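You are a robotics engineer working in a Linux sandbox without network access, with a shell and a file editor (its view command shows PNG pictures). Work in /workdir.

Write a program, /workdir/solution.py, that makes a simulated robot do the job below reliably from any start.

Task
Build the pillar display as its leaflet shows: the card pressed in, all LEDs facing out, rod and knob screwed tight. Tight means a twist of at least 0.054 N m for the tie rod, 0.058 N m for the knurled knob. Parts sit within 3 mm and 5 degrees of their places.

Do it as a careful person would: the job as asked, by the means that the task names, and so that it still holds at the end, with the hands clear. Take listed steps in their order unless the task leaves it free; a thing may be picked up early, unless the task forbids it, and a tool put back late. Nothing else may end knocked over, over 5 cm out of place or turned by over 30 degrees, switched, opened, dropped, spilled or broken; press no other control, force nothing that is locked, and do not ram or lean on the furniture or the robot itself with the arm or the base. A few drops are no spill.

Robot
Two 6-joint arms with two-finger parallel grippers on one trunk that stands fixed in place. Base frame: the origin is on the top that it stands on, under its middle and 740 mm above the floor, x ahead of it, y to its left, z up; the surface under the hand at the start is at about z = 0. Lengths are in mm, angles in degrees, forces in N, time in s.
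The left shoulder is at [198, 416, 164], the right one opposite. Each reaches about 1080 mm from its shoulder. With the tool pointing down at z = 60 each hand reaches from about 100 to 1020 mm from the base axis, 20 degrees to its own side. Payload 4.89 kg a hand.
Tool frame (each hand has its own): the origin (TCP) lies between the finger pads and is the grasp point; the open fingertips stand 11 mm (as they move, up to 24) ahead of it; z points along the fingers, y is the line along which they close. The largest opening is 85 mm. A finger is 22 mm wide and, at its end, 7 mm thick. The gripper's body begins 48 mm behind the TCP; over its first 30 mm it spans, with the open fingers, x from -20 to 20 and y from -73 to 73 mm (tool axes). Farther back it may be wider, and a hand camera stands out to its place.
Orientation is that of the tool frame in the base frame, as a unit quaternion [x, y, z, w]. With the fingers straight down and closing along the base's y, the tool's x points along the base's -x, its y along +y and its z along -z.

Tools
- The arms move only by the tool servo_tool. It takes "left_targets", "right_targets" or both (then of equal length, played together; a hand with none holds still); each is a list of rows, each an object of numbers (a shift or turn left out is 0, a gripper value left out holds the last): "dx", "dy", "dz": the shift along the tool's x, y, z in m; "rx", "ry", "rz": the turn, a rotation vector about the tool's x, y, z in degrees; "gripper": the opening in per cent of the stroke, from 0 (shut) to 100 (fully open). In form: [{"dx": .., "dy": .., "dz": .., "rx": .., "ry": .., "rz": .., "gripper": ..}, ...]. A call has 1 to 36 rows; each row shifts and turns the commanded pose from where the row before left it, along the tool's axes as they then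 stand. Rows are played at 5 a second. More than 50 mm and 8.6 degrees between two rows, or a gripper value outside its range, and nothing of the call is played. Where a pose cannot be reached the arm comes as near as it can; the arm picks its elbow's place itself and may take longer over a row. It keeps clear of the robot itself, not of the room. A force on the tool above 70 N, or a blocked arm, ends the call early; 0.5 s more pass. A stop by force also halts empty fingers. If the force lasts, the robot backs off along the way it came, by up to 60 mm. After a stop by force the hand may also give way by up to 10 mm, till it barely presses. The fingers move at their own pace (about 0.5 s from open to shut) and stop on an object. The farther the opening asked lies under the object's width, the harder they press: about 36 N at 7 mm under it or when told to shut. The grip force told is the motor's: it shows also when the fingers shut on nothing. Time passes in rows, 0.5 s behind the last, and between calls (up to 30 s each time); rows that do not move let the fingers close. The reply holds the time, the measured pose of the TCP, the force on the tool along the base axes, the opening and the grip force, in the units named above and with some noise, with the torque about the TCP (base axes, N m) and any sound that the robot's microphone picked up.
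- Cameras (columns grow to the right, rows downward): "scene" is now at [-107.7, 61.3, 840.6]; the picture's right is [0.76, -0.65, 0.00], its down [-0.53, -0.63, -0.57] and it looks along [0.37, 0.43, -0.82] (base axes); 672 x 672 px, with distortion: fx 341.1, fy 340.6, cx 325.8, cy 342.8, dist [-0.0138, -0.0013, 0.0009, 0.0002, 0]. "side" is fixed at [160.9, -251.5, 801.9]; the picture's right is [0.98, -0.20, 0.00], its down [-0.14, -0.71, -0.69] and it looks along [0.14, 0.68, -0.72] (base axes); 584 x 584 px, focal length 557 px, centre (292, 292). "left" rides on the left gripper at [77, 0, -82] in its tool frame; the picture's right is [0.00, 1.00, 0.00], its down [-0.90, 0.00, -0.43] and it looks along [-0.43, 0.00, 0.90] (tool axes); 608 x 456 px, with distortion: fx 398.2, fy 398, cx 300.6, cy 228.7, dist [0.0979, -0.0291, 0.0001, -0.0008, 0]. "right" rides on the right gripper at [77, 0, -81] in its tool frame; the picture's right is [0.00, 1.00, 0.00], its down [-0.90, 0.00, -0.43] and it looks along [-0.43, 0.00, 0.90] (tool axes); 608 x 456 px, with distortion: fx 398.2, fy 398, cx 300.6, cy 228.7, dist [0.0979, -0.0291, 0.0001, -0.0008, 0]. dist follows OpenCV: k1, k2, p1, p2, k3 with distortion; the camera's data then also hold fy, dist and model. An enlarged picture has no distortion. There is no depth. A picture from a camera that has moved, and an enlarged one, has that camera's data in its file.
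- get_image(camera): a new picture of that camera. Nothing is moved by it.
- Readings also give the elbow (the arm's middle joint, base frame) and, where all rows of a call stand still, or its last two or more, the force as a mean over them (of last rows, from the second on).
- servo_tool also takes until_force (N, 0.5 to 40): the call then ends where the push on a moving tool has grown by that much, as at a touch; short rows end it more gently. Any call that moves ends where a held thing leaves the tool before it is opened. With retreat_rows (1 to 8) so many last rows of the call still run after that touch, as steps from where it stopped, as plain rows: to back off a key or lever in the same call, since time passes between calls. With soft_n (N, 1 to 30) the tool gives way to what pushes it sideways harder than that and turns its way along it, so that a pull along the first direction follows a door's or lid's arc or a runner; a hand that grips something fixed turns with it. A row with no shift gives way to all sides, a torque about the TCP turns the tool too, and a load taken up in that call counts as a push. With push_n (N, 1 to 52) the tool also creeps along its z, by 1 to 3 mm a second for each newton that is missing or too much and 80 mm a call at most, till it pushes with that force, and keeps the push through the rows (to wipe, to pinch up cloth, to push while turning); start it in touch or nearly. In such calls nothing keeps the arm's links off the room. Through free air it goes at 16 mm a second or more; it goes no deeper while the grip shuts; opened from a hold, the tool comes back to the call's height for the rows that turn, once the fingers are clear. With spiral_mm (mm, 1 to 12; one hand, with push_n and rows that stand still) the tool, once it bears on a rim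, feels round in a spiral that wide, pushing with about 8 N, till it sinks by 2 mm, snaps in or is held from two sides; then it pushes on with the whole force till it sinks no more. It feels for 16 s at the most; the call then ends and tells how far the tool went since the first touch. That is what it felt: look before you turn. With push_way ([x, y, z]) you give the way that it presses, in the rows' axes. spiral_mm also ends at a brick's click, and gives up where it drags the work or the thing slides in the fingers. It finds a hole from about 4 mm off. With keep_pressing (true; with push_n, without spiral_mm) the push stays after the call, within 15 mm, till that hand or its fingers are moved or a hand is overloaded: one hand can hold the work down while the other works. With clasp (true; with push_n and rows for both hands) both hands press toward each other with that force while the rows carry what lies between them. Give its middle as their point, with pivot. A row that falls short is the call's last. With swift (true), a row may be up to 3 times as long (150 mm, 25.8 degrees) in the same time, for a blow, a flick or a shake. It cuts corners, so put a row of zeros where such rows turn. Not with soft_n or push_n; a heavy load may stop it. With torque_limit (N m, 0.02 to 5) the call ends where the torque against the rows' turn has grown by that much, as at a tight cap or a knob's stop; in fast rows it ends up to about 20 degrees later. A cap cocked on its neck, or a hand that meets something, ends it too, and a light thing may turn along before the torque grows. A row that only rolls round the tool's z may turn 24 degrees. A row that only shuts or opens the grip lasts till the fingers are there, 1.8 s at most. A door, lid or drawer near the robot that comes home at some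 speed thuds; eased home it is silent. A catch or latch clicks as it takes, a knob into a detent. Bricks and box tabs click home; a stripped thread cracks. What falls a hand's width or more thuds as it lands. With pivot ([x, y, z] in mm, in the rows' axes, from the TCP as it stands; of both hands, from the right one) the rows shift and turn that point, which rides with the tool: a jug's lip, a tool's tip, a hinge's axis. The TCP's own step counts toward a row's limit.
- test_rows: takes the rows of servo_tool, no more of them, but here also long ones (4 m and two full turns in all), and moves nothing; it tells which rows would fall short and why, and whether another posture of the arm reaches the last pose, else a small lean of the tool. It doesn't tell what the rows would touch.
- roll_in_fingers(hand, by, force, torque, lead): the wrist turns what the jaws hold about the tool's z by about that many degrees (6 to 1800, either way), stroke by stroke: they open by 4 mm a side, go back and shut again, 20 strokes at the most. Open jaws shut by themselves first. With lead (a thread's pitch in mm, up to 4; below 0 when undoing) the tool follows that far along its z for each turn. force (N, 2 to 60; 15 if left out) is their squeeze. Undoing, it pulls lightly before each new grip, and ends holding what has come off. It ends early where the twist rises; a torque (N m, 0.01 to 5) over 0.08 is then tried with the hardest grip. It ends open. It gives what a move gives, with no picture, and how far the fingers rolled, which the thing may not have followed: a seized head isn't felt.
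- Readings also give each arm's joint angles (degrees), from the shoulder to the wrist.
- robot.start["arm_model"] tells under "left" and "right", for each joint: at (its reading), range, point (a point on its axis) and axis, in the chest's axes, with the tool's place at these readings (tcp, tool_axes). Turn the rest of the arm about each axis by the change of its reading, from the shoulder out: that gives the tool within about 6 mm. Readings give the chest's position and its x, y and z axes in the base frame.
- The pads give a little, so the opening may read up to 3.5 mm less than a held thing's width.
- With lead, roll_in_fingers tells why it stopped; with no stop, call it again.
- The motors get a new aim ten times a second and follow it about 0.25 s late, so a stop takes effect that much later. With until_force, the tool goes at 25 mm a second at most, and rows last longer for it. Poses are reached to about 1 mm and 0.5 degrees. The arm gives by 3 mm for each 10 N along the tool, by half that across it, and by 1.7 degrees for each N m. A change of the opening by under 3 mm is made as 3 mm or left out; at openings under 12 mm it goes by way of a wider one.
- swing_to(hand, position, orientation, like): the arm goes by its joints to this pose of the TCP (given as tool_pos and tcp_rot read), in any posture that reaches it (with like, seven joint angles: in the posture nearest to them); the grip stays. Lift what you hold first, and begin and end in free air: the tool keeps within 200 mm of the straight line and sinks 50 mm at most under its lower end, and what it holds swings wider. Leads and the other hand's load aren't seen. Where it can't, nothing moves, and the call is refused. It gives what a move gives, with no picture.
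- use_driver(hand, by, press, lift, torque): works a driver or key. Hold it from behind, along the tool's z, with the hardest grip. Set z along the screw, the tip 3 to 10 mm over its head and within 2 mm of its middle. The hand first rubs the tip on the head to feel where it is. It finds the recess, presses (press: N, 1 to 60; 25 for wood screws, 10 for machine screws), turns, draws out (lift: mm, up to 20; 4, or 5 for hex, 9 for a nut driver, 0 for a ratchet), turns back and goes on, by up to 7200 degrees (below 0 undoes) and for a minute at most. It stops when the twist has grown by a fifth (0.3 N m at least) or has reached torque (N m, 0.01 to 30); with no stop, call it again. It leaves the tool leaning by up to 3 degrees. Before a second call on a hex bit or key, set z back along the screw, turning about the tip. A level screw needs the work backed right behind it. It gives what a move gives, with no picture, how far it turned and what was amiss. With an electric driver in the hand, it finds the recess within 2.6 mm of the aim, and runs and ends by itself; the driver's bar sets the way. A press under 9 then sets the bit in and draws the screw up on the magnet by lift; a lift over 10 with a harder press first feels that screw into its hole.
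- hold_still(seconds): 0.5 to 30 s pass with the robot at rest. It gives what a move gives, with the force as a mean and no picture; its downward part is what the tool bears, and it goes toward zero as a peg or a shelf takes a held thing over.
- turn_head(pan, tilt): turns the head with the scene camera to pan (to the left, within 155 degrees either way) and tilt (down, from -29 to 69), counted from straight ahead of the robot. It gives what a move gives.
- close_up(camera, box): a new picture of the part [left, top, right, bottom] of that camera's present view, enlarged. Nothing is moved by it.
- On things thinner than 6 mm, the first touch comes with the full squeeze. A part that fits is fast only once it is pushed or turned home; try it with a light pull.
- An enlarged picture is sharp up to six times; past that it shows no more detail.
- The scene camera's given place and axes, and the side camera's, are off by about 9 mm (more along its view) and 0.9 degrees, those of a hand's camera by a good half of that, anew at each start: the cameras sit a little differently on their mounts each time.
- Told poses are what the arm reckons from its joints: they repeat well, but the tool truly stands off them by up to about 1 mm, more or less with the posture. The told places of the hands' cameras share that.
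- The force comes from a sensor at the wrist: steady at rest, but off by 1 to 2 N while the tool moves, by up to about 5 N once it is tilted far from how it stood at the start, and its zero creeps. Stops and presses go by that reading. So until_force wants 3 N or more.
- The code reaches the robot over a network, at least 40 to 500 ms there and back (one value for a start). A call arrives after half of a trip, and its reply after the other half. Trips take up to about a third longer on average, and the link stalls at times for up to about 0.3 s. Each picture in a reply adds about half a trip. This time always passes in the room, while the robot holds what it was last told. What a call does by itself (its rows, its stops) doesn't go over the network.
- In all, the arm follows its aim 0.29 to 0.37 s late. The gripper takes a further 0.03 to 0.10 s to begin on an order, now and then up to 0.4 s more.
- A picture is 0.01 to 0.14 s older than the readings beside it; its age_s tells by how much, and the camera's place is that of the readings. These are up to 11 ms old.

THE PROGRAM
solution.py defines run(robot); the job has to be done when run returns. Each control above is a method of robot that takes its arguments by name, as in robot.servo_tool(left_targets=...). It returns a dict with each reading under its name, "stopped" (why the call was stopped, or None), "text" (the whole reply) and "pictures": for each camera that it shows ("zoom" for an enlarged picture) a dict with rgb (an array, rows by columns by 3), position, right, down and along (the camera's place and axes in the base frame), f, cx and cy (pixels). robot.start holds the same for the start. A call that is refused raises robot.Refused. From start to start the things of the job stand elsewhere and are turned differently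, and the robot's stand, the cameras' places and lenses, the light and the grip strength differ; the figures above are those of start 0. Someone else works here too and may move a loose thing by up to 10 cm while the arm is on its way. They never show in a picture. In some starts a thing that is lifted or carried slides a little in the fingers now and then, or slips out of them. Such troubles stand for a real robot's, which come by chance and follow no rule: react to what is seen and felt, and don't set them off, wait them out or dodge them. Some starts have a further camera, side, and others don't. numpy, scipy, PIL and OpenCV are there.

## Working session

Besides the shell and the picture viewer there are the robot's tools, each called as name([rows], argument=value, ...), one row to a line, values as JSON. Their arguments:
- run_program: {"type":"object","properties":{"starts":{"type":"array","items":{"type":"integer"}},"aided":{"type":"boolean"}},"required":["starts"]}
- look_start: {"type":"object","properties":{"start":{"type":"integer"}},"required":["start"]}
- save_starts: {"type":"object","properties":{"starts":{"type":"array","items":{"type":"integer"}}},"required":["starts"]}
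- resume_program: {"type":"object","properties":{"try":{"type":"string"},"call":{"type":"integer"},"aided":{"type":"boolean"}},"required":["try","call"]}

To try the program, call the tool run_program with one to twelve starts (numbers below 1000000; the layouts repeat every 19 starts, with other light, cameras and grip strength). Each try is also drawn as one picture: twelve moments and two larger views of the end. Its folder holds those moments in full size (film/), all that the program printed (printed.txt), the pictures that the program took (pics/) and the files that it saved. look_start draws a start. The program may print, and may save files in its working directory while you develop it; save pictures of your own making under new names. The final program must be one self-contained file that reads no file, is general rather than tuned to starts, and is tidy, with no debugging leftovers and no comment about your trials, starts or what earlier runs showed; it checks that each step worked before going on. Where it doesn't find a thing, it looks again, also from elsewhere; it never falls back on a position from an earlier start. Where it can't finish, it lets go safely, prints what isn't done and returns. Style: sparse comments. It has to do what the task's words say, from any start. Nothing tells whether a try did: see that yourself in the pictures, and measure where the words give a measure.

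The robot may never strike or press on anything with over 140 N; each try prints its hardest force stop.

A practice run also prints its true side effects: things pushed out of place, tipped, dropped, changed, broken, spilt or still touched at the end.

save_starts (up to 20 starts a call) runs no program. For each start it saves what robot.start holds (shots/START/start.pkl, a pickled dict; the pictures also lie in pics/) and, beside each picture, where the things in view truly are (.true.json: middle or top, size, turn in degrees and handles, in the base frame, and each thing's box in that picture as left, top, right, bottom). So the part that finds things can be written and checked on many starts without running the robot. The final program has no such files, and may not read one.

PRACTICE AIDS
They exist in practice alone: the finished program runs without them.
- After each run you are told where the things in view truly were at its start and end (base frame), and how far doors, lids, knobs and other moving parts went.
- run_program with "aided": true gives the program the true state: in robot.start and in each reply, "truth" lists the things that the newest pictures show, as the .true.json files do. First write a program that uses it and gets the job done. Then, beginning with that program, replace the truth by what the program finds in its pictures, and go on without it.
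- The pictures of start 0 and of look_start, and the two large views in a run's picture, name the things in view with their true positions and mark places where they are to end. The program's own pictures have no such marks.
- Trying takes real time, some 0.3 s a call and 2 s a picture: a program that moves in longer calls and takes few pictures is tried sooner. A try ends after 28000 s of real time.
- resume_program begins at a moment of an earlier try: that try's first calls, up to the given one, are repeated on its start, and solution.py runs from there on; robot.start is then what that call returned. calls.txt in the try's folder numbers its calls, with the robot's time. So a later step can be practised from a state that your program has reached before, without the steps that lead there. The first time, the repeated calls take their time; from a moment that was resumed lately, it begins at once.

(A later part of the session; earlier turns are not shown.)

```bash
cd /workdir && cat src/e_find.py src/f_rig.py
```

```text
# ---------------------------------------------------------------- finding things on the table

CELL = 2.5
SURE = {'base': 0.7, 'holder': 0.6, 'rack': 0.45, 'cap': 0.65, 'knob': 0.75}  # the score of a plain find
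# The height of a thing's top, its half sizes, its colour, and the turns that have to be told apart.
TOPS = {'base': (34, 65, 65, 'dark', (0, 90, 180, 270)), 'holder': (28, 80, 55, 'light', (0, 180)),
        'rack': (28, 50, 105, 'light', (0, 180)), 'cap': (12, 49.5, 49.5, 'red', (0,)), 'knob': (17, 14, 14, 'dark', (0,))}


def ramp(value, low, high):
    return np.clip((value - low) / (high - low), 0, 1)


def colours(view):
    """How far each pixel is the teal mat, or something dark, light or red that stands on it."""
    if not hasattr(view, 'classes'):
        r, g, b = np.log(cv2.GaussianBlur(view.rgb, (0, 0), 0.9) + 4).transpose(2, 0, 1)
        warm, blue = r - g, b - g
        teal = (warm < -0.22) & (np.abs(blue + 0.03) < 0.13)
        warm, blue = (c - (np.median(c[teal]) if teal.mean() > 0.02 else d) for c, d in ((warm, -0.35), (blue, 0)))
        mat = (1 - ramp(warm, 0.1, 0.24)) * (1 - ramp(np.abs(blue), 0.09, 0.18)) * ramp(warm, -0.5, -0.3)
        sums = cv2.resize(np.dstack([mat * g, mat]), None, fx=0.125, fy=0.125, interpolation=cv2.INTER_AREA)
        sums = cv2.resize(cv2.GaussianBlur(sums, (0, 0), 5) + 1e-3 * sums.mean((0, 1)), g.shape[::-1])
        bright = g - sums[..., 0] / (sums[..., 1] + 1e-9)
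        red = ramp(warm, 0.65, 0.95)
        grey = (1 - mat) * (1 - red) * ramp(warm, 0, 0.15)
        view.classes = {'mat': mat, 'red': red, 'dark': grey * ramp(bright, 0, -0.25),
                        'light': grey * ramp(bright, -0.3, -0.05)}
    return view.classes


class Plan:
    """A picture redrawn as seen from above, true for what lies at height z."""

    def __init__(self, view, z, region, cell=CELL):
        xs, ys = (np.arange(low, high, cell) for low, high in region)
        self.points = np.stack(np.broadcast_arrays(xs[None], ys[:, None], float(z)), -1)
        self.view, self.uv, self.cell = view, view.project(self.points), cell
        self.valid = view.inside(self.uv, 1)

    def __getitem__(self, colour):
        return self.view.sample(colours(self.view)[colour].astype(np.float32), self.uv)

    def mean(self, image, hx, hy, yaw, inner, outer):
        """The mean, about each cell, over the band between two distances from a turned rectangle."""
        reach = math.ceil((math.hypot(hx, hy) + outer) / self.cell)
        x, y = np.meshgrid(*[np.arange(-reach, reach + 1) * self.cell] * 2)
        c, s = math.cos(math.radians(yaw or 0)), math.sin(math.radians(yaw or 0))
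        d = np.hypot(x, y) - hx if yaw is None else np.maximum(np.abs(c * x + s * y) - hx, np.abs(c * y - s * x) - hy)
        band = ramp(d - inner, -self.cell / 2, self.cell / 2) * ramp(outer - d, -self.cell / 2, self.cell / 2)
        return cv2.filter2D(image, -1, band / band.sum(), borderType=cv2.BORDER_CONSTANT)

    def peaks(self, scores, yaws, count, apart):
        best, which = np.max(scores, 0), np.argmax(scores, 0)
        for _ in range(count):
            k = np.unravel_index(best.argmax(), best.shape)
            yield float(best[k]), flat(*self.points[k][:2], yaws[which[k]] or 0)
            best = np.where(norm(self.points - self.points[k]) < apart, -1, best)


def detect(view, thing, riders, region):
    """Places at which the picture may show a thing that stands on the table, as (score, pose)."""
    z, hx, hy, colour, _ = TOPS[thing.kind]
    plan = Plan(view, z, region)
    if not plan.valid.any():
        return []
    own, mat, kind = plan[colour], plan['mat'], thing.kind
    filled = (1 - mat) * plan.valid
    if kind == 'knob':
        yaws = [None]
        scores = [plan.mean(own, hx, hy, None, -20, -2) * plan.mean(mat, hx, hy, None, 7, 16)]
    else:
        yaws = range(0, 90 if hx == hy else 180, 4)
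        ring = mat if kind != 'base' else (1 - own) * plan.valid
        scores = [(plan.mean(0.6 * own + 0.4 * filled, hx, hy, a, -20, -1) + plan.mean(ring, hx, hy, a, 1, 10) - 1)
                  * np.sqrt(np.abs(plan.mean(own, hx, hy, a, -200, 0))) for a in yaws]
    found = [(score, *orient(view, thing, riders, T)) for score, T in plan.peaks(scores, yaws, 3, hx) if score > 0.15]
    return [(math.sqrt(score * support) / SURE[kind], T) for score, support, T in found]


def orient(view, thing, riders, T, reach=7.0):
    """Fits a thing near T, turned each way that its outline allows; gives the best (support, pose)."""
    kept, found, turning = thing.local, [], thing.kind != 'knob'
    for a in TOPS[thing.kind][4]:
        thing.local = T @ turn(z=a)
        match = Match(view, [thing] + riders, thing.local).search((reach, reach, 0, 0, 0, 0.6 * reach * turning))
        match.refine((8, 8, 6 * turning, 0, 0, 5 * turning))
        thing.local = level(match.T)
        facing = 0.5 * np.clip(greenness(view, riders), -0.1, 0.1) if thing.kind == 'rack' and riders else 0
        found.append((max(match.support() + facing, 0) * likeness(view, thing, riders), thing.local))
        note('orient', thing.kind, a, f'{match.support():.2f} {facing:.2f} {found[-1][0]:.2f}') if reach < 5 else 0  # DBG
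    thing.local = kept
    return max(found, key=lambda f: f[0])


def level(T):
    return flat(T[0, 3], T[1, 3], yaw_of(T))


def greenness(view, modules):
    """How much greener the modules' top edges are at the back than at the LEDs; below zero if they face the other way."""
    sides = [np.concatenate([apply(m.T, [(x, y, 119.5) for x in range(-20, 21, 4)]) for m in modules]) for y in (3.5, -4)]
    seen = view.visible(sides[0], []) & view.visible(sides[1], [])
    back, front = (np.log(view.colour(points)) @ (-0.5, 1, -0.5) for points in sides)
    return float(np.median((back - front)[seen])) if seen.any() else 0.0


def tint(view, part, screens=()):
    """How far the card shows blue, or the rod brass, where it should be, from 0 to 1; None if it is hidden."""
    sign, points = 1, [(x, 0, z) for x in (-17, 17) for z in range(28, 58, 4)] + [(x, 0, 56) for x in range(-15, 16, 5)]
    if part.kind == 'rod':
        sign, points = -1, [(0, 0, z) for z in range(30, 120, 6)]
    points = apply(part.T, points)
    points = points[view.visible(points, list(screens))]
    if len(points) > 3:
        return ramp(np.percentile(np.log(view.colour(points)) @ (0, -sign, sign), 70), 0.14, 0.3)


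def likeness(view, thing, riders):
    """Whether the marks that tell a thing's kind and its front are where they should be, from 0 to 1."""
    def screens(but=None):
        return [(t.T, t.shape.screens) for t in [thing] + riders if t is not but]

    def brightness(things, points):
        points = np.concatenate([apply(t.T, points) for t in things] or [np.zeros((0, 3))])
        points = points[view.visible(points, screens())]
        return np.median(np.log(view.colour(points))) if len(points) > 2 else None
    if thing.kind == 'holder':
        tints = [tint(view, t, screens(t)) for t in riders if t.kind != 'post']
        return 0.4 + 0.6 * np.mean([0.5 if t is None else t for t in tints] or [1])
    if thing.kind == 'base':
        marks = brightness([thing], [(x, y, 42) for x in range(-18, 19, 4) for y in (13.5, 20.5)])
        ground = brightness([thing], [(x, y, 34) for x in (-55, -20, 20, 55) for y in (-55, -20, 55)])
    elif thing.kind == 'rack':
        marks = brightness([thing], [(x, y, 28) for x in (-42, 42) for y in range(-95, 96, 10)])
        ground = brightness(riders, [(x, -4, 120) for x in range(-25, 26, 5)])
    else:
        return 1.0
    return 0.8 if marks is None or ground is None else 0.3 + 0.7 * ramp(marks - ground, 0.05, 0.3)


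def table_ends(views):
    """The far, left and right ends of the mat."""
    region = ((-100, 1300), (-1800, 1800))
    plans = [Plan(v, 0, region, 10) for v in views]
    mat = np.max([cv2.erode((p['mat'] > 0.6).astype(np.uint8), np.ones((3, 3))) for p in plans], 0)
    count, labels, stats, _ = cv2.connectedComponentsWithStats(mat)
    large = np.isin(labels, [k for k in range(1, count) if stats[k, cv2.CC_STAT_AREA] > 150])
    x, y = plans[0].points[large][:, :2].T
    return np.percentile(x, 99.7) + 10, np.percentile(y, 99.8) + 10, np.percentile(y, 0.2) - 10


def bare_mat(views, region, cell=5):
    """A plan of the table, with where any of the views shows the mat and where something light."""
    plans = [Plan(v, 0, region, cell) for v in views]
    doubts = [np.ones((1 + 2 * round(25 / cell) * (v.arm is None),) * 2) for v in views]
    mat = np.max([cv2.erode(p['mat'], doubt) for p, doubt in zip(plans, doubts)], 0)
    return plans[0], mat, np.max([p['light'] for p in plans], 0)


def find_leaflet(views, things, region):
    """The middle of the leaflet's front edge, with x pointing to its back; None if it is not seen."""
    plan, mat, light = bare_mat(views, region)
    for thing in things:
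        mat[box_distances(plan.points, thing.T, thing.shape.boxes) < 8] = 1
    paper, yaws, scores = (0.4 + 0.6 * light) * (1 - mat), range(-16, 17, 2), []
    for yaw in yaws:
        def mean(image, x, y, hx, hy):
            offset = apply(turn(z=yaw), (x, y, 0))[:2] / plan.cell
            return cv2.warpAffine(plan.mean(image, hx, hy, yaw, -200, 0), np.c_[np.eye(2), -offset], image.shape[::-1])
        scores.append(mean(paper, 20, 0, 20, 210) + mean(paper, 80, 0, 40, 210) + mean(mat, -15, 0, 15, 210)
                      + 0.25 * (mean(mat, 15, 230, 15, 20) + mean(mat, 15, -230, 15, 20)))
    score, T = next(plan.peaks(scores, yaws, 1, 0))
    return T if score > 1.8 else None


# ---------------------------------------------------------------- moving

class Dropped(Trouble):
    """The held part has left the fingers."""


class NoWay(Trouble):
    """No free path leads to a pose."""


def rows_along(start, poses, step, angle=8.0):
    """Rows that lead from start through the poses, none longer than step or angle."""
    rows, last = [], start
    for goal in poses:
        distance, degrees = gap(last, goal)
        count = max(1, math.ceil(max(distance / step, degrees / angle) - 1e-6))
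        for T in [blend(last, goal, (k + 1) / count) for k in range(count)]:
            v = untwist(inv(last) @ T) * (1e-3, 1e-3, 1e-3, 1, 1, 1)
            rows.append(dict(zip(('dx', 'dy', 'dz', 'rx', 'ry', 'rz'), v.tolist())))
            last = T
    return rows


def curve(arm, configs, step=44.0, angle=7.5):
    """Poses along the configs, each about a row from the last."""
    poses = []
    for a, b in zip(configs, configs[1:]):
        fine = arm.pose(np.linspace(a, b, 9))
        need = np.array([gap(p, q) for p, q in zip(fine, fine[1:])]).max(0) * 8 / (step, angle)
        poses += list(arm.pose(np.linspace(a, b, math.ceil(need.max()) + 1))[1:])
    return poses or [arm.pose(configs[-1])]


class Rig:
    """The robot: its calls, and paths that keep clear of what is known."""

    def __init__(self, robot):
        self.robot = robot
        self.robot = Spy(robot)  # DBG
        chest = robot.start['chest position']
        self.arms = [Arm(name, np.add(robot.start['arm_model'][name]['point'][0], chest)) for name in ('left', 'right')]
        self.world = World(self.arms)
        self.read(robot.start)
        for arm in self.arms:
            arm.aim = arm.T

    def read(self, reply):
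        self.reply = reply
        for arm in self.arms:
            arm.T = shift(*reply[arm.name + '_tool_pos'])
            arm.T[:3, :3] = Rotation.from_quat(reply[arm.name + '_tcp_rot']).as_matrix()
            arm.opening = float(reply[arm.name + '_gripper_width'])
        return reply

    def force(self, arm):
        return np.array(self.reply.get(arm.name + '_mean force', self.reply[arm.name + '_wrist_force']), float)

    def servo(self, arm, rows, **options):
        self.read(self.robot.servo_tool(**{arm.name + '_targets': rows}, **options))
        trace(self, arm, rows, options)  # DBG
        return self.reply

    def move(self, arm, poses, step=48.0, angle=8.2, pressing=False, **options):
        """Moves through the poses. True if it got there, False if a touch that was asked for ended it."""
        poses = np.array(poses).reshape(-1, 4, 4)
        rows = rows_along(arm.aim, poses, step, angle) + [{}, {}]
        for first in range(0, len(rows), 36):
            stopped = self.servo(arm, rows[first:first + 36], **options)['stopped']
            short = any('out of reach' in key for key in self.reply)
            if stopped or short:
                break
        distance, degrees = gap(poses[-1], arm.T)
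        errs(arm, poses[-1], len(rows)) if not stopped else 0  # DBG
        close = distance < 2 and degrees < 1 and not stopped
        arm.aim = poses[-1] if pressing and not stopped else blend(poses[-1], arm.T, 0.3 if close else 1)
        if arm.held is not None and (arm.opening < 0.8 or 'left the tool' in (stopped or '')):
            raise Dropped(f'the {arm.held.kind} left the fingers')
        if short or not stopped and distance > 7:
            self.world.margin = min(self.world.margin + 3, 9)
            raise Trouble(f'the {arm.name} arm fell short')
        if stopped and 'as was asked' not in stopped:
            raise Trouble(f'the {arm.name} arm was stopped: {stopped}')
        return not stopped

    def grip(self, arm, opening):
        arm.shut = opening == 0
        if arm.shut or abs(opening - arm.opening) > 2:
            self.servo(arm, [{'gripper': min(100.0, opening / 0.852)}])

    def load(self, arm):
        if arm.held is None:
            return None
        balls = part_balls(arm.held.shape)
        return np.c_[apply(arm.held.local, balls[:, :3]), balls[:, 3]]

    def route(self, arm, goal):
        """A path to the goal with room to spare, or None. A long way leads over the top of everything."""
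        opening, load = arm.opening, self.load(arm)
        start, end = arm.config(arm.aim), arm.config(goal)
        ends = self.world.room(arm, [arm.aim, goal], opening, load=load)
        if ends[1] < -0.5:
            return None
        heights, best, most = [None, 0, 490, 580, 650, 720], None, -np.inf
        if norm(goal[:2, 3] - arm.aim[:2, 3]) > 120:
            balls = arm.carried(np.array([arm.aim, goal]), hand_balls(opening) if load is None else load)
            over = max(np.array([start[2], end[2]]) + OVERHEAD - (balls[..., 2] - balls[..., 3]).min(1))
            heights = [min(over, 720), min(over + 70, 720)] + heights
        for height in heights:
            configs = [start, end]
            if height is not None:
                tops = [np.r_[c[:2], max(height, start[2], end[2]), c[3:]] for c in (start, end)]
                for top in tops:
                    top[1] = min(top[1], 100 + math.sqrt(740 ** 2 - (top[2] - arm.SHOULDER) ** 2))
                configs = [start] + tops + [end]
            poses = curve(arm, configs)
            dense = np.array(curve(arm, configs, 14, 5))
            room = self.world.room(arm, dense, opening, load=load)
            apart = [norm(dense[:, :3, 3] - T[:3, 3]) for T in (arm.aim, goal)]
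            need = np.minimum.reduce([np.full(len(room), 12.0)] + [e - 1 + 0.08 * d for e, d in zip(ends, apart)])
            if (room >= need).all():
                return poses
            if (room >= np.minimum(need, 0)).all() and (room - need).min() > most:
                best, most = poses, (room - need).min()
        return best

    def arm_gap(self, arm, poses, others):
        """For each pose of the other arm, its least distance from this arm at any of the poses."""
        balls = [np.concatenate([a.links(T)[1], a.body(T, 85)], 1)
                 for a, T in ((arm, np.array(poses)), (self.world.other(arm), np.array(others)))]
        return ball_gaps(balls[1], balls[0].reshape(-1, 4))

    def in_the_way(self, arm, path):
        """Whether the other arm stands too near a path of this one."""
        other = [self.world.other(arm).T]
        return self.arm_gap(arm, path, other)[0] < min(25, self.arm_gap(arm, [arm.T], other)[0] - 1)

    def park(self, arm, poses):
        """Takes an arm up and away from poses of the other one; False if it has no way there."""
        heading, (low, high) = arm.config(arm.T)[0], self.world.swing(arm)
        spots = np.array([(h, r, z, 0, 0, 0) for h in np.r_[heading, np.radians(np.arange(-120, 121, 10))]
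                          if low <= h <= high for r in (300, 420, 540, 660) for z in (640, 760)]).reshape(-1, 6)
        parked = arm.pose(spots)
        apart = np.array([self.arm_gap(arm, [T], poses).min() for T in parked])
        cost = np.maximum(150 - apart, 0) + 25 * np.abs(spots[:, 0] - heading) + np.abs(spots[:, 1] - 420) / 20
        cost[self.world.room(arm, parked, arm.opening, load=self.load(arm)) < 5] = np.inf
        for k in np.argsort(cost)[:16]:
            path = self.route(arm, parked[k]) if cost[k] < np.inf else None
            if path and not self.in_the_way(arm, path):
                self.move(arm, path)
                return True
        return False

    def travel(self, arm, goal, parking=True):
        """Goes to the goal by a free path; the arms make way for each other in turn."""
        other = self.world.other(arm)
        for attempt in range(3):
            path = self.route(arm, goal)
            if path and not self.in_the_way(arm, path):
                steps = list(zip([arm.aim] + path, path))[-2:] if goal[2, 3] < 300 else []
                return self.move(arm, path[:len(path) - len(steps)]
                                 + [blend(a, b, f) for a, b in steps for f in (0.34, 0.67, 1)])
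            if not (path and parking and attempt < 2):
                break
            if not self.park(other, [arm.T] + path[::-2]):
                self.park(arm, [other.T])
                self.park(other, [arm.T] + (self.route(arm, goal) or path)[::-2])
        raise NoWay(f'the {arm.name} arm has no free path')

    def feel(self, arm, goal, force=6.0, step=4.0, slack=0.0):
        """Goes toward the goal; True if it meets something twice at one place, or once within slack of the goal."""
        last = None
        for _ in range(5):
            if self.move(arm, goal, step, until_force=force):
                return False
            if gap(goal, arm.T)[0] < slack or last is not None and gap(last, arm.T)[0] < 1:
                break
            last = arm.T
        return True

    def view(self, arm, tool, rgb=np.zeros((456, 608, 3)), f=HAND_FOCAL, centre=HAND_CENTRE):
        """The view from the hand at a tool pose; without a picture it tells what could be seen from there."""
        other = self.world.other(arm)
        screens = [(tool, finger_boxes(arm.opening) + [[-2], [2]])]
        if arm.held is not None:
            screens.append((tool @ arm.held.local, arm.held.shape.screens))
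        balls = [arm.links(tool[None])[1][0, :19], other.links(other.T[None])[1][0], arm.column, other.column]
        return View(rgb, f, centre, tool @ MOUNT, arm, screens, np.concatenate(balls))

    def enlarged(self, camera, edges):
        picture = self.robot.close_up(camera=camera, box=edges)['pictures']['zoom']
        T = shift(*picture['position'])
        T[:3, :3] = Rotation.from_matrix(np.transpose([picture[k] for k in ('right', 'down', 'along')])).as_matrix()
        return picture['rgb'], picture['f'], (picture['cx'], picture['cy']), T

    def picture(self, arm, points=None, margin=12.0):
        """A picture from the hand, enlarged to the points if there are any."""
        low, size = np.zeros(2), HAND_SIZE
        if points is not None:
            uv = np.clip(self.view(arm, arm.T).project(points), 0, HAND_SIZE)
            size = HAND_SIZE * np.clip(((np.ptp(uv, axis=0) + 2 * margin) / HAND_SIZE).max(), 0.2, 1)
            low = np.clip((uv.min(0) + uv.max(0) - size) / 2, 0, HAND_SIZE - size)
        rgb, f, centre, camera = self.enlarged(arm.name, np.r_[low, np.minimum(low + size, HAND_SIZE)].round().tolist())
        tool = camera @ inv(MOUNT)
        tool[:3, 3] = arm.T[:3, 3]
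        return self.view(arm, tool, rgb, f, centre)

    def head_picture(self, pan, tilt):
        self.read(self.robot.turn_head(pan=pan, tilt=tilt))
        return View(*self.enlarged('scene', [0, 0, 672, 672]))
```

```bash
cd /workdir && cat src/g_sight.py
```

```text
# ---------------------------------------------------------------- looking

class Moved(Trouble):
    """A thing was found in a new place, so the plan has to be made anew."""


def aimed(point, yaw, tilt, side, distance):
    """The tool pose at which the hand's camera has the point in its picture, clear of the fingers."""
    seen = MOUNT[:3, 3] + distance * turn(y=-19)[:3, 2]
    return flat(*point[:2], yaw, point[2]) @ DOWN @ turn(x=side) @ turn(y=tilt) @ shift(*-seen)


def extent(things):
    return np.concatenate([t.corners() for t in things])


class Sight:
    """Finds the things and keeps their places up to date."""

    def __init__(self, rig, planner):
        self.rig, self.world, self.planner = rig, rig.world, planner
        self.kit = {kind: Thing(kind, np.eye(4)) for kind in TOPS}
        self.stock = stock(self.kit['holder'], self.kit['rack'])
        self.views, self.ends, self.unchecked = [], None, set()
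        self.sought = {thing: (0.0, None) for thing in self.kit.values()}

    def family(self, thing):
        return [thing] + [t for t in self.stock + list(self.kit.values()) if t.parent is thing]

    def firm(self, thing):
        """A thing and those parts on it that have no play to speak of."""
        return [t for t in self.family(thing) if t is thing or (thing.kind == 'base' and t.kind != 'module')]

    def match(self, view, things, frame, along=None):
        others = [t for t in self.world.things if t not in things and not isinstance(t.parent, Arm)]
        return Match(view, things, frame, others, along)

    def spot(self, view, thing, centre=None):
        """The likeliest place of a thing in a view, as (score, pose); a score of 1 is a plain find."""
        far, left, right = self.ends
        centre, reach = (view.T[:2, 3], 520) if centre is None else (centre, 260)
        region = ((max(centre[0] - reach, 0), min(centre[0] + reach, far)), (centre[1] - reach, centre[1] + reach))
        others = [t for t in self.world.things if t.parent is None and t is not thing]
        found = [(score, T) for score, T in detect(view, thing, self.family(thing)[1:], region)
                 if all(box_distances(T[:3, 3], t.T, t.shape.boxes) > 5 for t in others)]
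        return max(found, key=lambda f: f[0], default=(0.0, None))

    def admit(self, thing, T):
        thing.attach(None, T)
        self.unchecked.add(thing)
        self.sought.pop(thing, None)
        self.world.things += [t for t in self.family(thing) if t not in self.world.things]

    def scan(self, arm, centre=None):
        """Takes a picture and keeps the likeliest place so far of each thing that is sought."""
        self.views.append(self.rig.picture(arm))
        for thing, best in self.sought.items():
            if best[0] < 1.1:
                self.sought[thing] = max(best, self.spot(self.views[-1], thing, centre), key=lambda f: f[0])

    def survey(self):
        """Looks round from high up; the shoulders stay as they are until it is known what stands near them."""
        self.views = [self.rig.head_picture(pan, 62) for pan in (45, -45)]
        self.ends = table_ends(self.views)
        for pitch, lean in ((-25, 0), (-15, 27), (-15, -27), (5, 0)):
            for arm in self.world.arms:
                heading = arm.config(arm.T)[0]
                poses = arm.pose(np.array([(heading, reach, 720, math.radians(pitch), math.radians(lean), 0)
                                           for reach in range(300, 541, 40)]))
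                for T in sorted(poses, key=lambda T: abs(T[0, 3] - 380)):
                    with suppress(Trouble):
                        self.rig.travel(arm, T, parking=False)
                        self.scan(arm)
                        break
            self.ends = table_ends(self.views)
            self.world.fixed = walls(self.ends)
        note('survey', len(self.views), np.round(self.ends), *[f'{t.kind} {s:.2f}' for t, (s, T) in self.sought.items()])  # DBG
        for thing, (score, T) in list(self.sought.items()):
            if score > 0.85:
                self.admit(thing, T)
        self.world.fixed.append((np.eye(4), box(500, 3000, 0, 270, 950)[None]))
        while self.sought:
            self.locate(next(iter(self.sought)))
        self.fence()

    def fence(self):
        things = [t for t in self.kit.values() if t.parent is None]
        y = self.kit['base'].T[1, 3]
        leaflet = find_leaflet(self.views, things, ((200, self.ends[0]), (y - 550, y + 550)))
        note('leaflet', None if leaflet is None else np.round([*apply(leaflet, (97, 0, 0))[:2], yaw_of(leaflet) - 90]))  # DBG
        self.world.fence(shift(extent(things)[:, 0].max() + 20, y) if leaflet is None else leaflet, self.ends)

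    def around(self, point, distances, near=None):
        """Poses that look at a point, each with a cost; those turned like near are liked best."""
        poses = []
        for yaw, tilt, side, distance in itertools.product(range(0, 360, 30), (-8, 8, 24), (0, 20, -20), distances):
            T = aimed(point, yaw, tilt, side, distance)
            cost = abs(tilt - 8) / 12 + abs(side) / 8 + (distance - distances[0]) / 50
            poses.append((cost + (0 if near is None else gap(near, T)[1] / 25), T))
        return poses

    def vantage(self, arms, things, poses):
        """Takes one of the arms to one of the poses from which the things show well; returns that arm."""
        choices = []
        for arm in arms:
            costs = self.planner.rate(arm, [[T] for _, T in poses], arm.opening, load=self.rig.load(arm))
            costs += [cost + 4 * (not arm.calibrated) for cost, _ in poses]
            for k in np.argsort(costs)[:10]:
                if costs[k] < np.inf:
                    count = len(self.match(self.rig.view(arm, poses[k][1]), things, np.eye(4)).points) if things else 1
                    choices.append((costs[k] - 7 * math.log(count + 1), arm, poses[k][1]))
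        for _, arm, T in sorted(choices, key=lambda c: c[0]):
            with suppress(NoWay):
                self.rig.travel(arm, T)
                return arm
        raise NoWay('no place to look from')

    def locate(self, thing, arms=None):
        """Searches the table for a thing, beginning where it was last seen and ending close by the shoulders."""
        known, arms = thing in self.world.things, arms or self.world.arms
        last = np.mean([t.T[:2, 3] for t in ([thing] if known else self.world.things or arms)], 0)
        spots = [(last + (d, d), arms, last) for d in (0, 70, -70) if known]
        for xs, ys, teams in (((200, 480), range(-600, 901, 250), [arms]),
                              ((130, 340), range(-725, 901, 250), [[arm] for arm in arms])):
            spots += [(p, team, None) for p in sorted(itertools.product(xs, ys), key=lambda p: norm(p - last))
                      for team in teams]
        self.sought.setdefault(thing, (0.0, None))
        for k, (spot, team, centre) in enumerate(spots):
            score, T = self.sought[thing]
            if score > max(0.75, 1.05 - 0.05 * k):
                return self.admit(thing, T)
            with suppress(NoWay):
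                self.scan(self.vantage(team, [], self.around([*spot, 0], (470, 540))), centre)
                note('locate', thing.kind, np.round(spot), f'{self.sought[thing][0]:.2f}', view=self.views[-1])  # DBG
        del self.sought[thing]
        raise Trouble(f'the {thing.kind} was not found')

    def fit(self, view, thing, reach=12.0, loose=0.0):
        turning = thing.kind != 'knob'
        match = self.match(view, self.firm(thing), level(thing.T)).search((reach, reach, 0, 0, 0, 4 * turning))
        return match.refine((6, 6, 0.7 * turning + 6 * loose, loose, loose, 4 * turning))

    def look(self, arms, thing, near=None, poses=()):
        """Measures where a thing stands on the table."""
        family, before = self.firm(thing), thing.T
        middle = extent(family).mean(0)
        distance = 170 + 0.8 * np.ptp(extent(family), axis=0).max()
        arm = self.vantage(arms, family, list(poses) + [
            (cost + 6, T) for cost, T in self.around(middle, (distance, distance + 70), near)])
        match = self.fit(self.rig.picture(arm, extent(family), 22), thing)
        note('look', thing.kind, match=match)  # DBG
        if match.support() < 0.5:
            self.locate(thing, arms)
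            raise Moved(f'the {thing.kind} has to be looked at again')
        thing.local = match.T
        if thing in self.unchecked:
            self.unchecked.remove(thing)
            thing.local = orient(match.view, thing, self.family(thing)[1:], level(thing.T), 2.0)[1]
            thing.local = self.fit(match.view, thing, 3.0).T
        if gap(before, thing.T)[0] > 15 or gap(before, thing.T)[1] > 15:
            raise Moved(f'the {thing.kind} stands otherwise than it was thought to')

    def calibrate(self, arm):
        """Finds how the hand's camera sits on its mount, from views of one thing from several sides."""
        if arm.calibrated:
            return
        self.rig.grip(arm, 85)
        plans = []
        for thing in (t for t in self.kit.values() if t.parent is None and t.kind != 'knob'):
            middle = apply(thing.T, (0, 0, 30))
            heading = math.degrees(arm.config(shift(*middle) @ DOWN)[0])
            wishes = [[aimed(middle, heading + roll + more, tilt + lean, side, distance + back)
                       for back in (0, 50, 110) for more in (0, 25, -25) for lean in (0, -18, 14) for side in (0, 18, -18)]
                      for roll, tilt, distance in ((-110, 5, 250), (-55, 20, 420), (0, 0, 240), (55, 20, 420), (110, 5, 250))]
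            costs = [self.planner.rate(arm, np.array(w)[:, None], 85) + np.arange(len(w)) / 12 for w in wishes]
            poses = [w[c.argmin()] for w, c in zip(wishes, costs) if c.min() < np.inf]
            plans.append((sum(min(c.min(), 25) for c in costs) + 12 * (thing.kind != 'base'), thing, poses))
        _, thing, poses = min(plans, key=lambda p: p[0])
        matches = []
        for T in poses:
            with suppress(NoWay):
                self.rig.travel(arm, T)
                matches.append(self.fit(self.rig.picture(arm, thing.corners(), 35), thing, 16, 1.0))
                note('cal', thing.kind, match=matches[-1])  # DBG
        matches = [m for m in matches if m.support() > 0.55]
        if len(matches) >= 3:
            def residuals(v):
                arm.eye = twist(v[:6])
                errors = [m.errors(m.pixels(np.r_[v[6:9], 0, 0, v[9]]))[m.fits] / m.scale / math.sqrt(m.fits.sum())
                          for m in matches]
                return np.concatenate([e / 0.1 for e in errors] + [v / (5, 5, 7, 0.6, 0.6, 0.6, 30, 30, 0.3, 10)])
            result = least_squares(residuals, np.zeros(10))
            misfit = 0.1 * norm(residuals(result.x)[:-10]) / math.sqrt(len(matches))
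            note('eye', arm.name, len(matches), result.x, f'{misfit:.2f}')  # DBG
            if misfit < 0.7:
                thing.local, arm.calibrated = level(thing.T) @ flat(*result.x[[6, 7, 9]]), True
                return
            arm.eye = np.eye(4)
        self.locate(thing)
        raise Trouble(f'the {arm.name} camera could not be set up')

    def pinpoint(self, arm, part):
        """Measures a part by itself, from close above."""
        leaning, turning, found = part.kind == 'rod', not part.shape.rounds, []
        view, before = self.rig.picture(arm, part.corners(), 90 if leaning else 25), part.T
        for angle in (0, 180) if part.kind == 'module' else (0,):
            part.attach(part.parent, before @ turn(z=angle))
            for reach in ((0, 0, 0, 10, 10, 0), (0, 0, 0, 2, 2, 0)) if leaning else ((3, 3, 0, 0, 0, 0),):
                match = self.match(view, [part], part.T @ shift(z=24 if part.parent else 0)).search(reach)
                match.refine((0.6, 0.6, 0.5, 3, 3, 0) if leaning else (2, 2, 0.4, 0.5, 0.3, 2 * turning))
                part.attach(part.parent, match.change @ part.T)
            facing = 2 * greenness(view, [part]) if part.kind == 'module' else 0
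            found.append((match.support() + facing, match.support(), part.T))
            note('pin', part.kind, f'{facing:.2f}', untwist(inv(before) @ part.T), truth(part), match=match)  # DBG
        _, support, T = max(found, key=lambda f: f[0])
        part.attach(part.parent, T)
        if support < (0.55 if leaning else 0.4) or part.kind in ('card', 'rod') and tint(view, part) == 0:
            part.attach(part.parent, before)
            raise Trouble(f'the {part.kind} is not where it was seen')
        if gap(before, T)[1] > 4.5:
            raise Moved(f'the {part.kind} stands otherwise than it was thought to')

    def in_hand(self, arm):
        """Measures how the held part has slid and swung in the fingers, by the edges that run across them."""
        part, across, before = arm.held, arm.T[:3, 1], arm.held.T
        view = self.rig.picture(arm, part.corners(), 30)
        view.screens.pop()
        frame = arm.T @ shift(z=PAD)
        frame[:3, 0], frame[:3, 2] = np.cross(across, UP), UP
        near = Match(view, [part], frame, along=across).refine((0.4, 0, 1, 0, 0.5, 0), (1.2, 0.6))
        found = [(near.support() + 0.15, near.change @ before)]
        for slide, swing in itertools.product(np.arange(0, SAG + 1, 6), (0, 4) if part.shape.height > 50 else (0,)):
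            part.attach(arm, raised(before, -slide))
            match = Match(view, [part], frame, along=across).search((0, 0, 4, 0, swing, 0), 0.8)
            match.refine((0.4, 0, 3, 0, 0.4 + 0.7 * swing, 0), (1.2, 0.6))
            found.append((match.support() - 0.03 * swing, match.change @ part.T))
        support, T = max(found, key=lambda f: f[0])
        part.attach(arm, T)
        note('hand', part.kind, f'{found[0][0]:.2f} {support:.2f}', untwist(inv(before) @ T), truth(part), match=near)  # DBG
        return support

    def seated(self, arm, part):
        """Whether a part that was just let go shows in its place."""
        match = self.match(self.rig.picture(arm, part.corners(), 25), [part], part.T)
        match.search((2, 2, 0, 0, 0, 0)).refine((1.5, 1.5, 1, 0.5, 0.5, 1.0 * (not part.shape.rounds)))
        note('seated', part.kind, truth(part), match=match)  # DBG
        return match.support() > 0.35

    def free_spots(self, part):
        """Bare places on the mat with room for a part, the nearest to the base first."""
        middle, radius = self.kit['base'].T[:2, 3], norm(part.shape.bounds[1, :2]) + 30
        plan, mat, _ = bare_mat(self.views, [(c - 400, c + 400) for c in middle], 10)
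        bare = cv2.erode((mat > 0.6).astype(np.uint8), np.ones((2 * round(radius / 10) + 1,) * 2), borderValue=0)
        points = plan.points[::3, ::3][bare[::3, ::3] > 0]
        balls = np.c_[points + radius * UP, np.full(len(points), radius)][:, None]
        points = points[self.world.ball_room(balls, [part]) > 0, :2]
        return sorted(points, key=lambda p: norm(p - middle) + 2 * self.planner.inset(shift(*p)))[:40]
```

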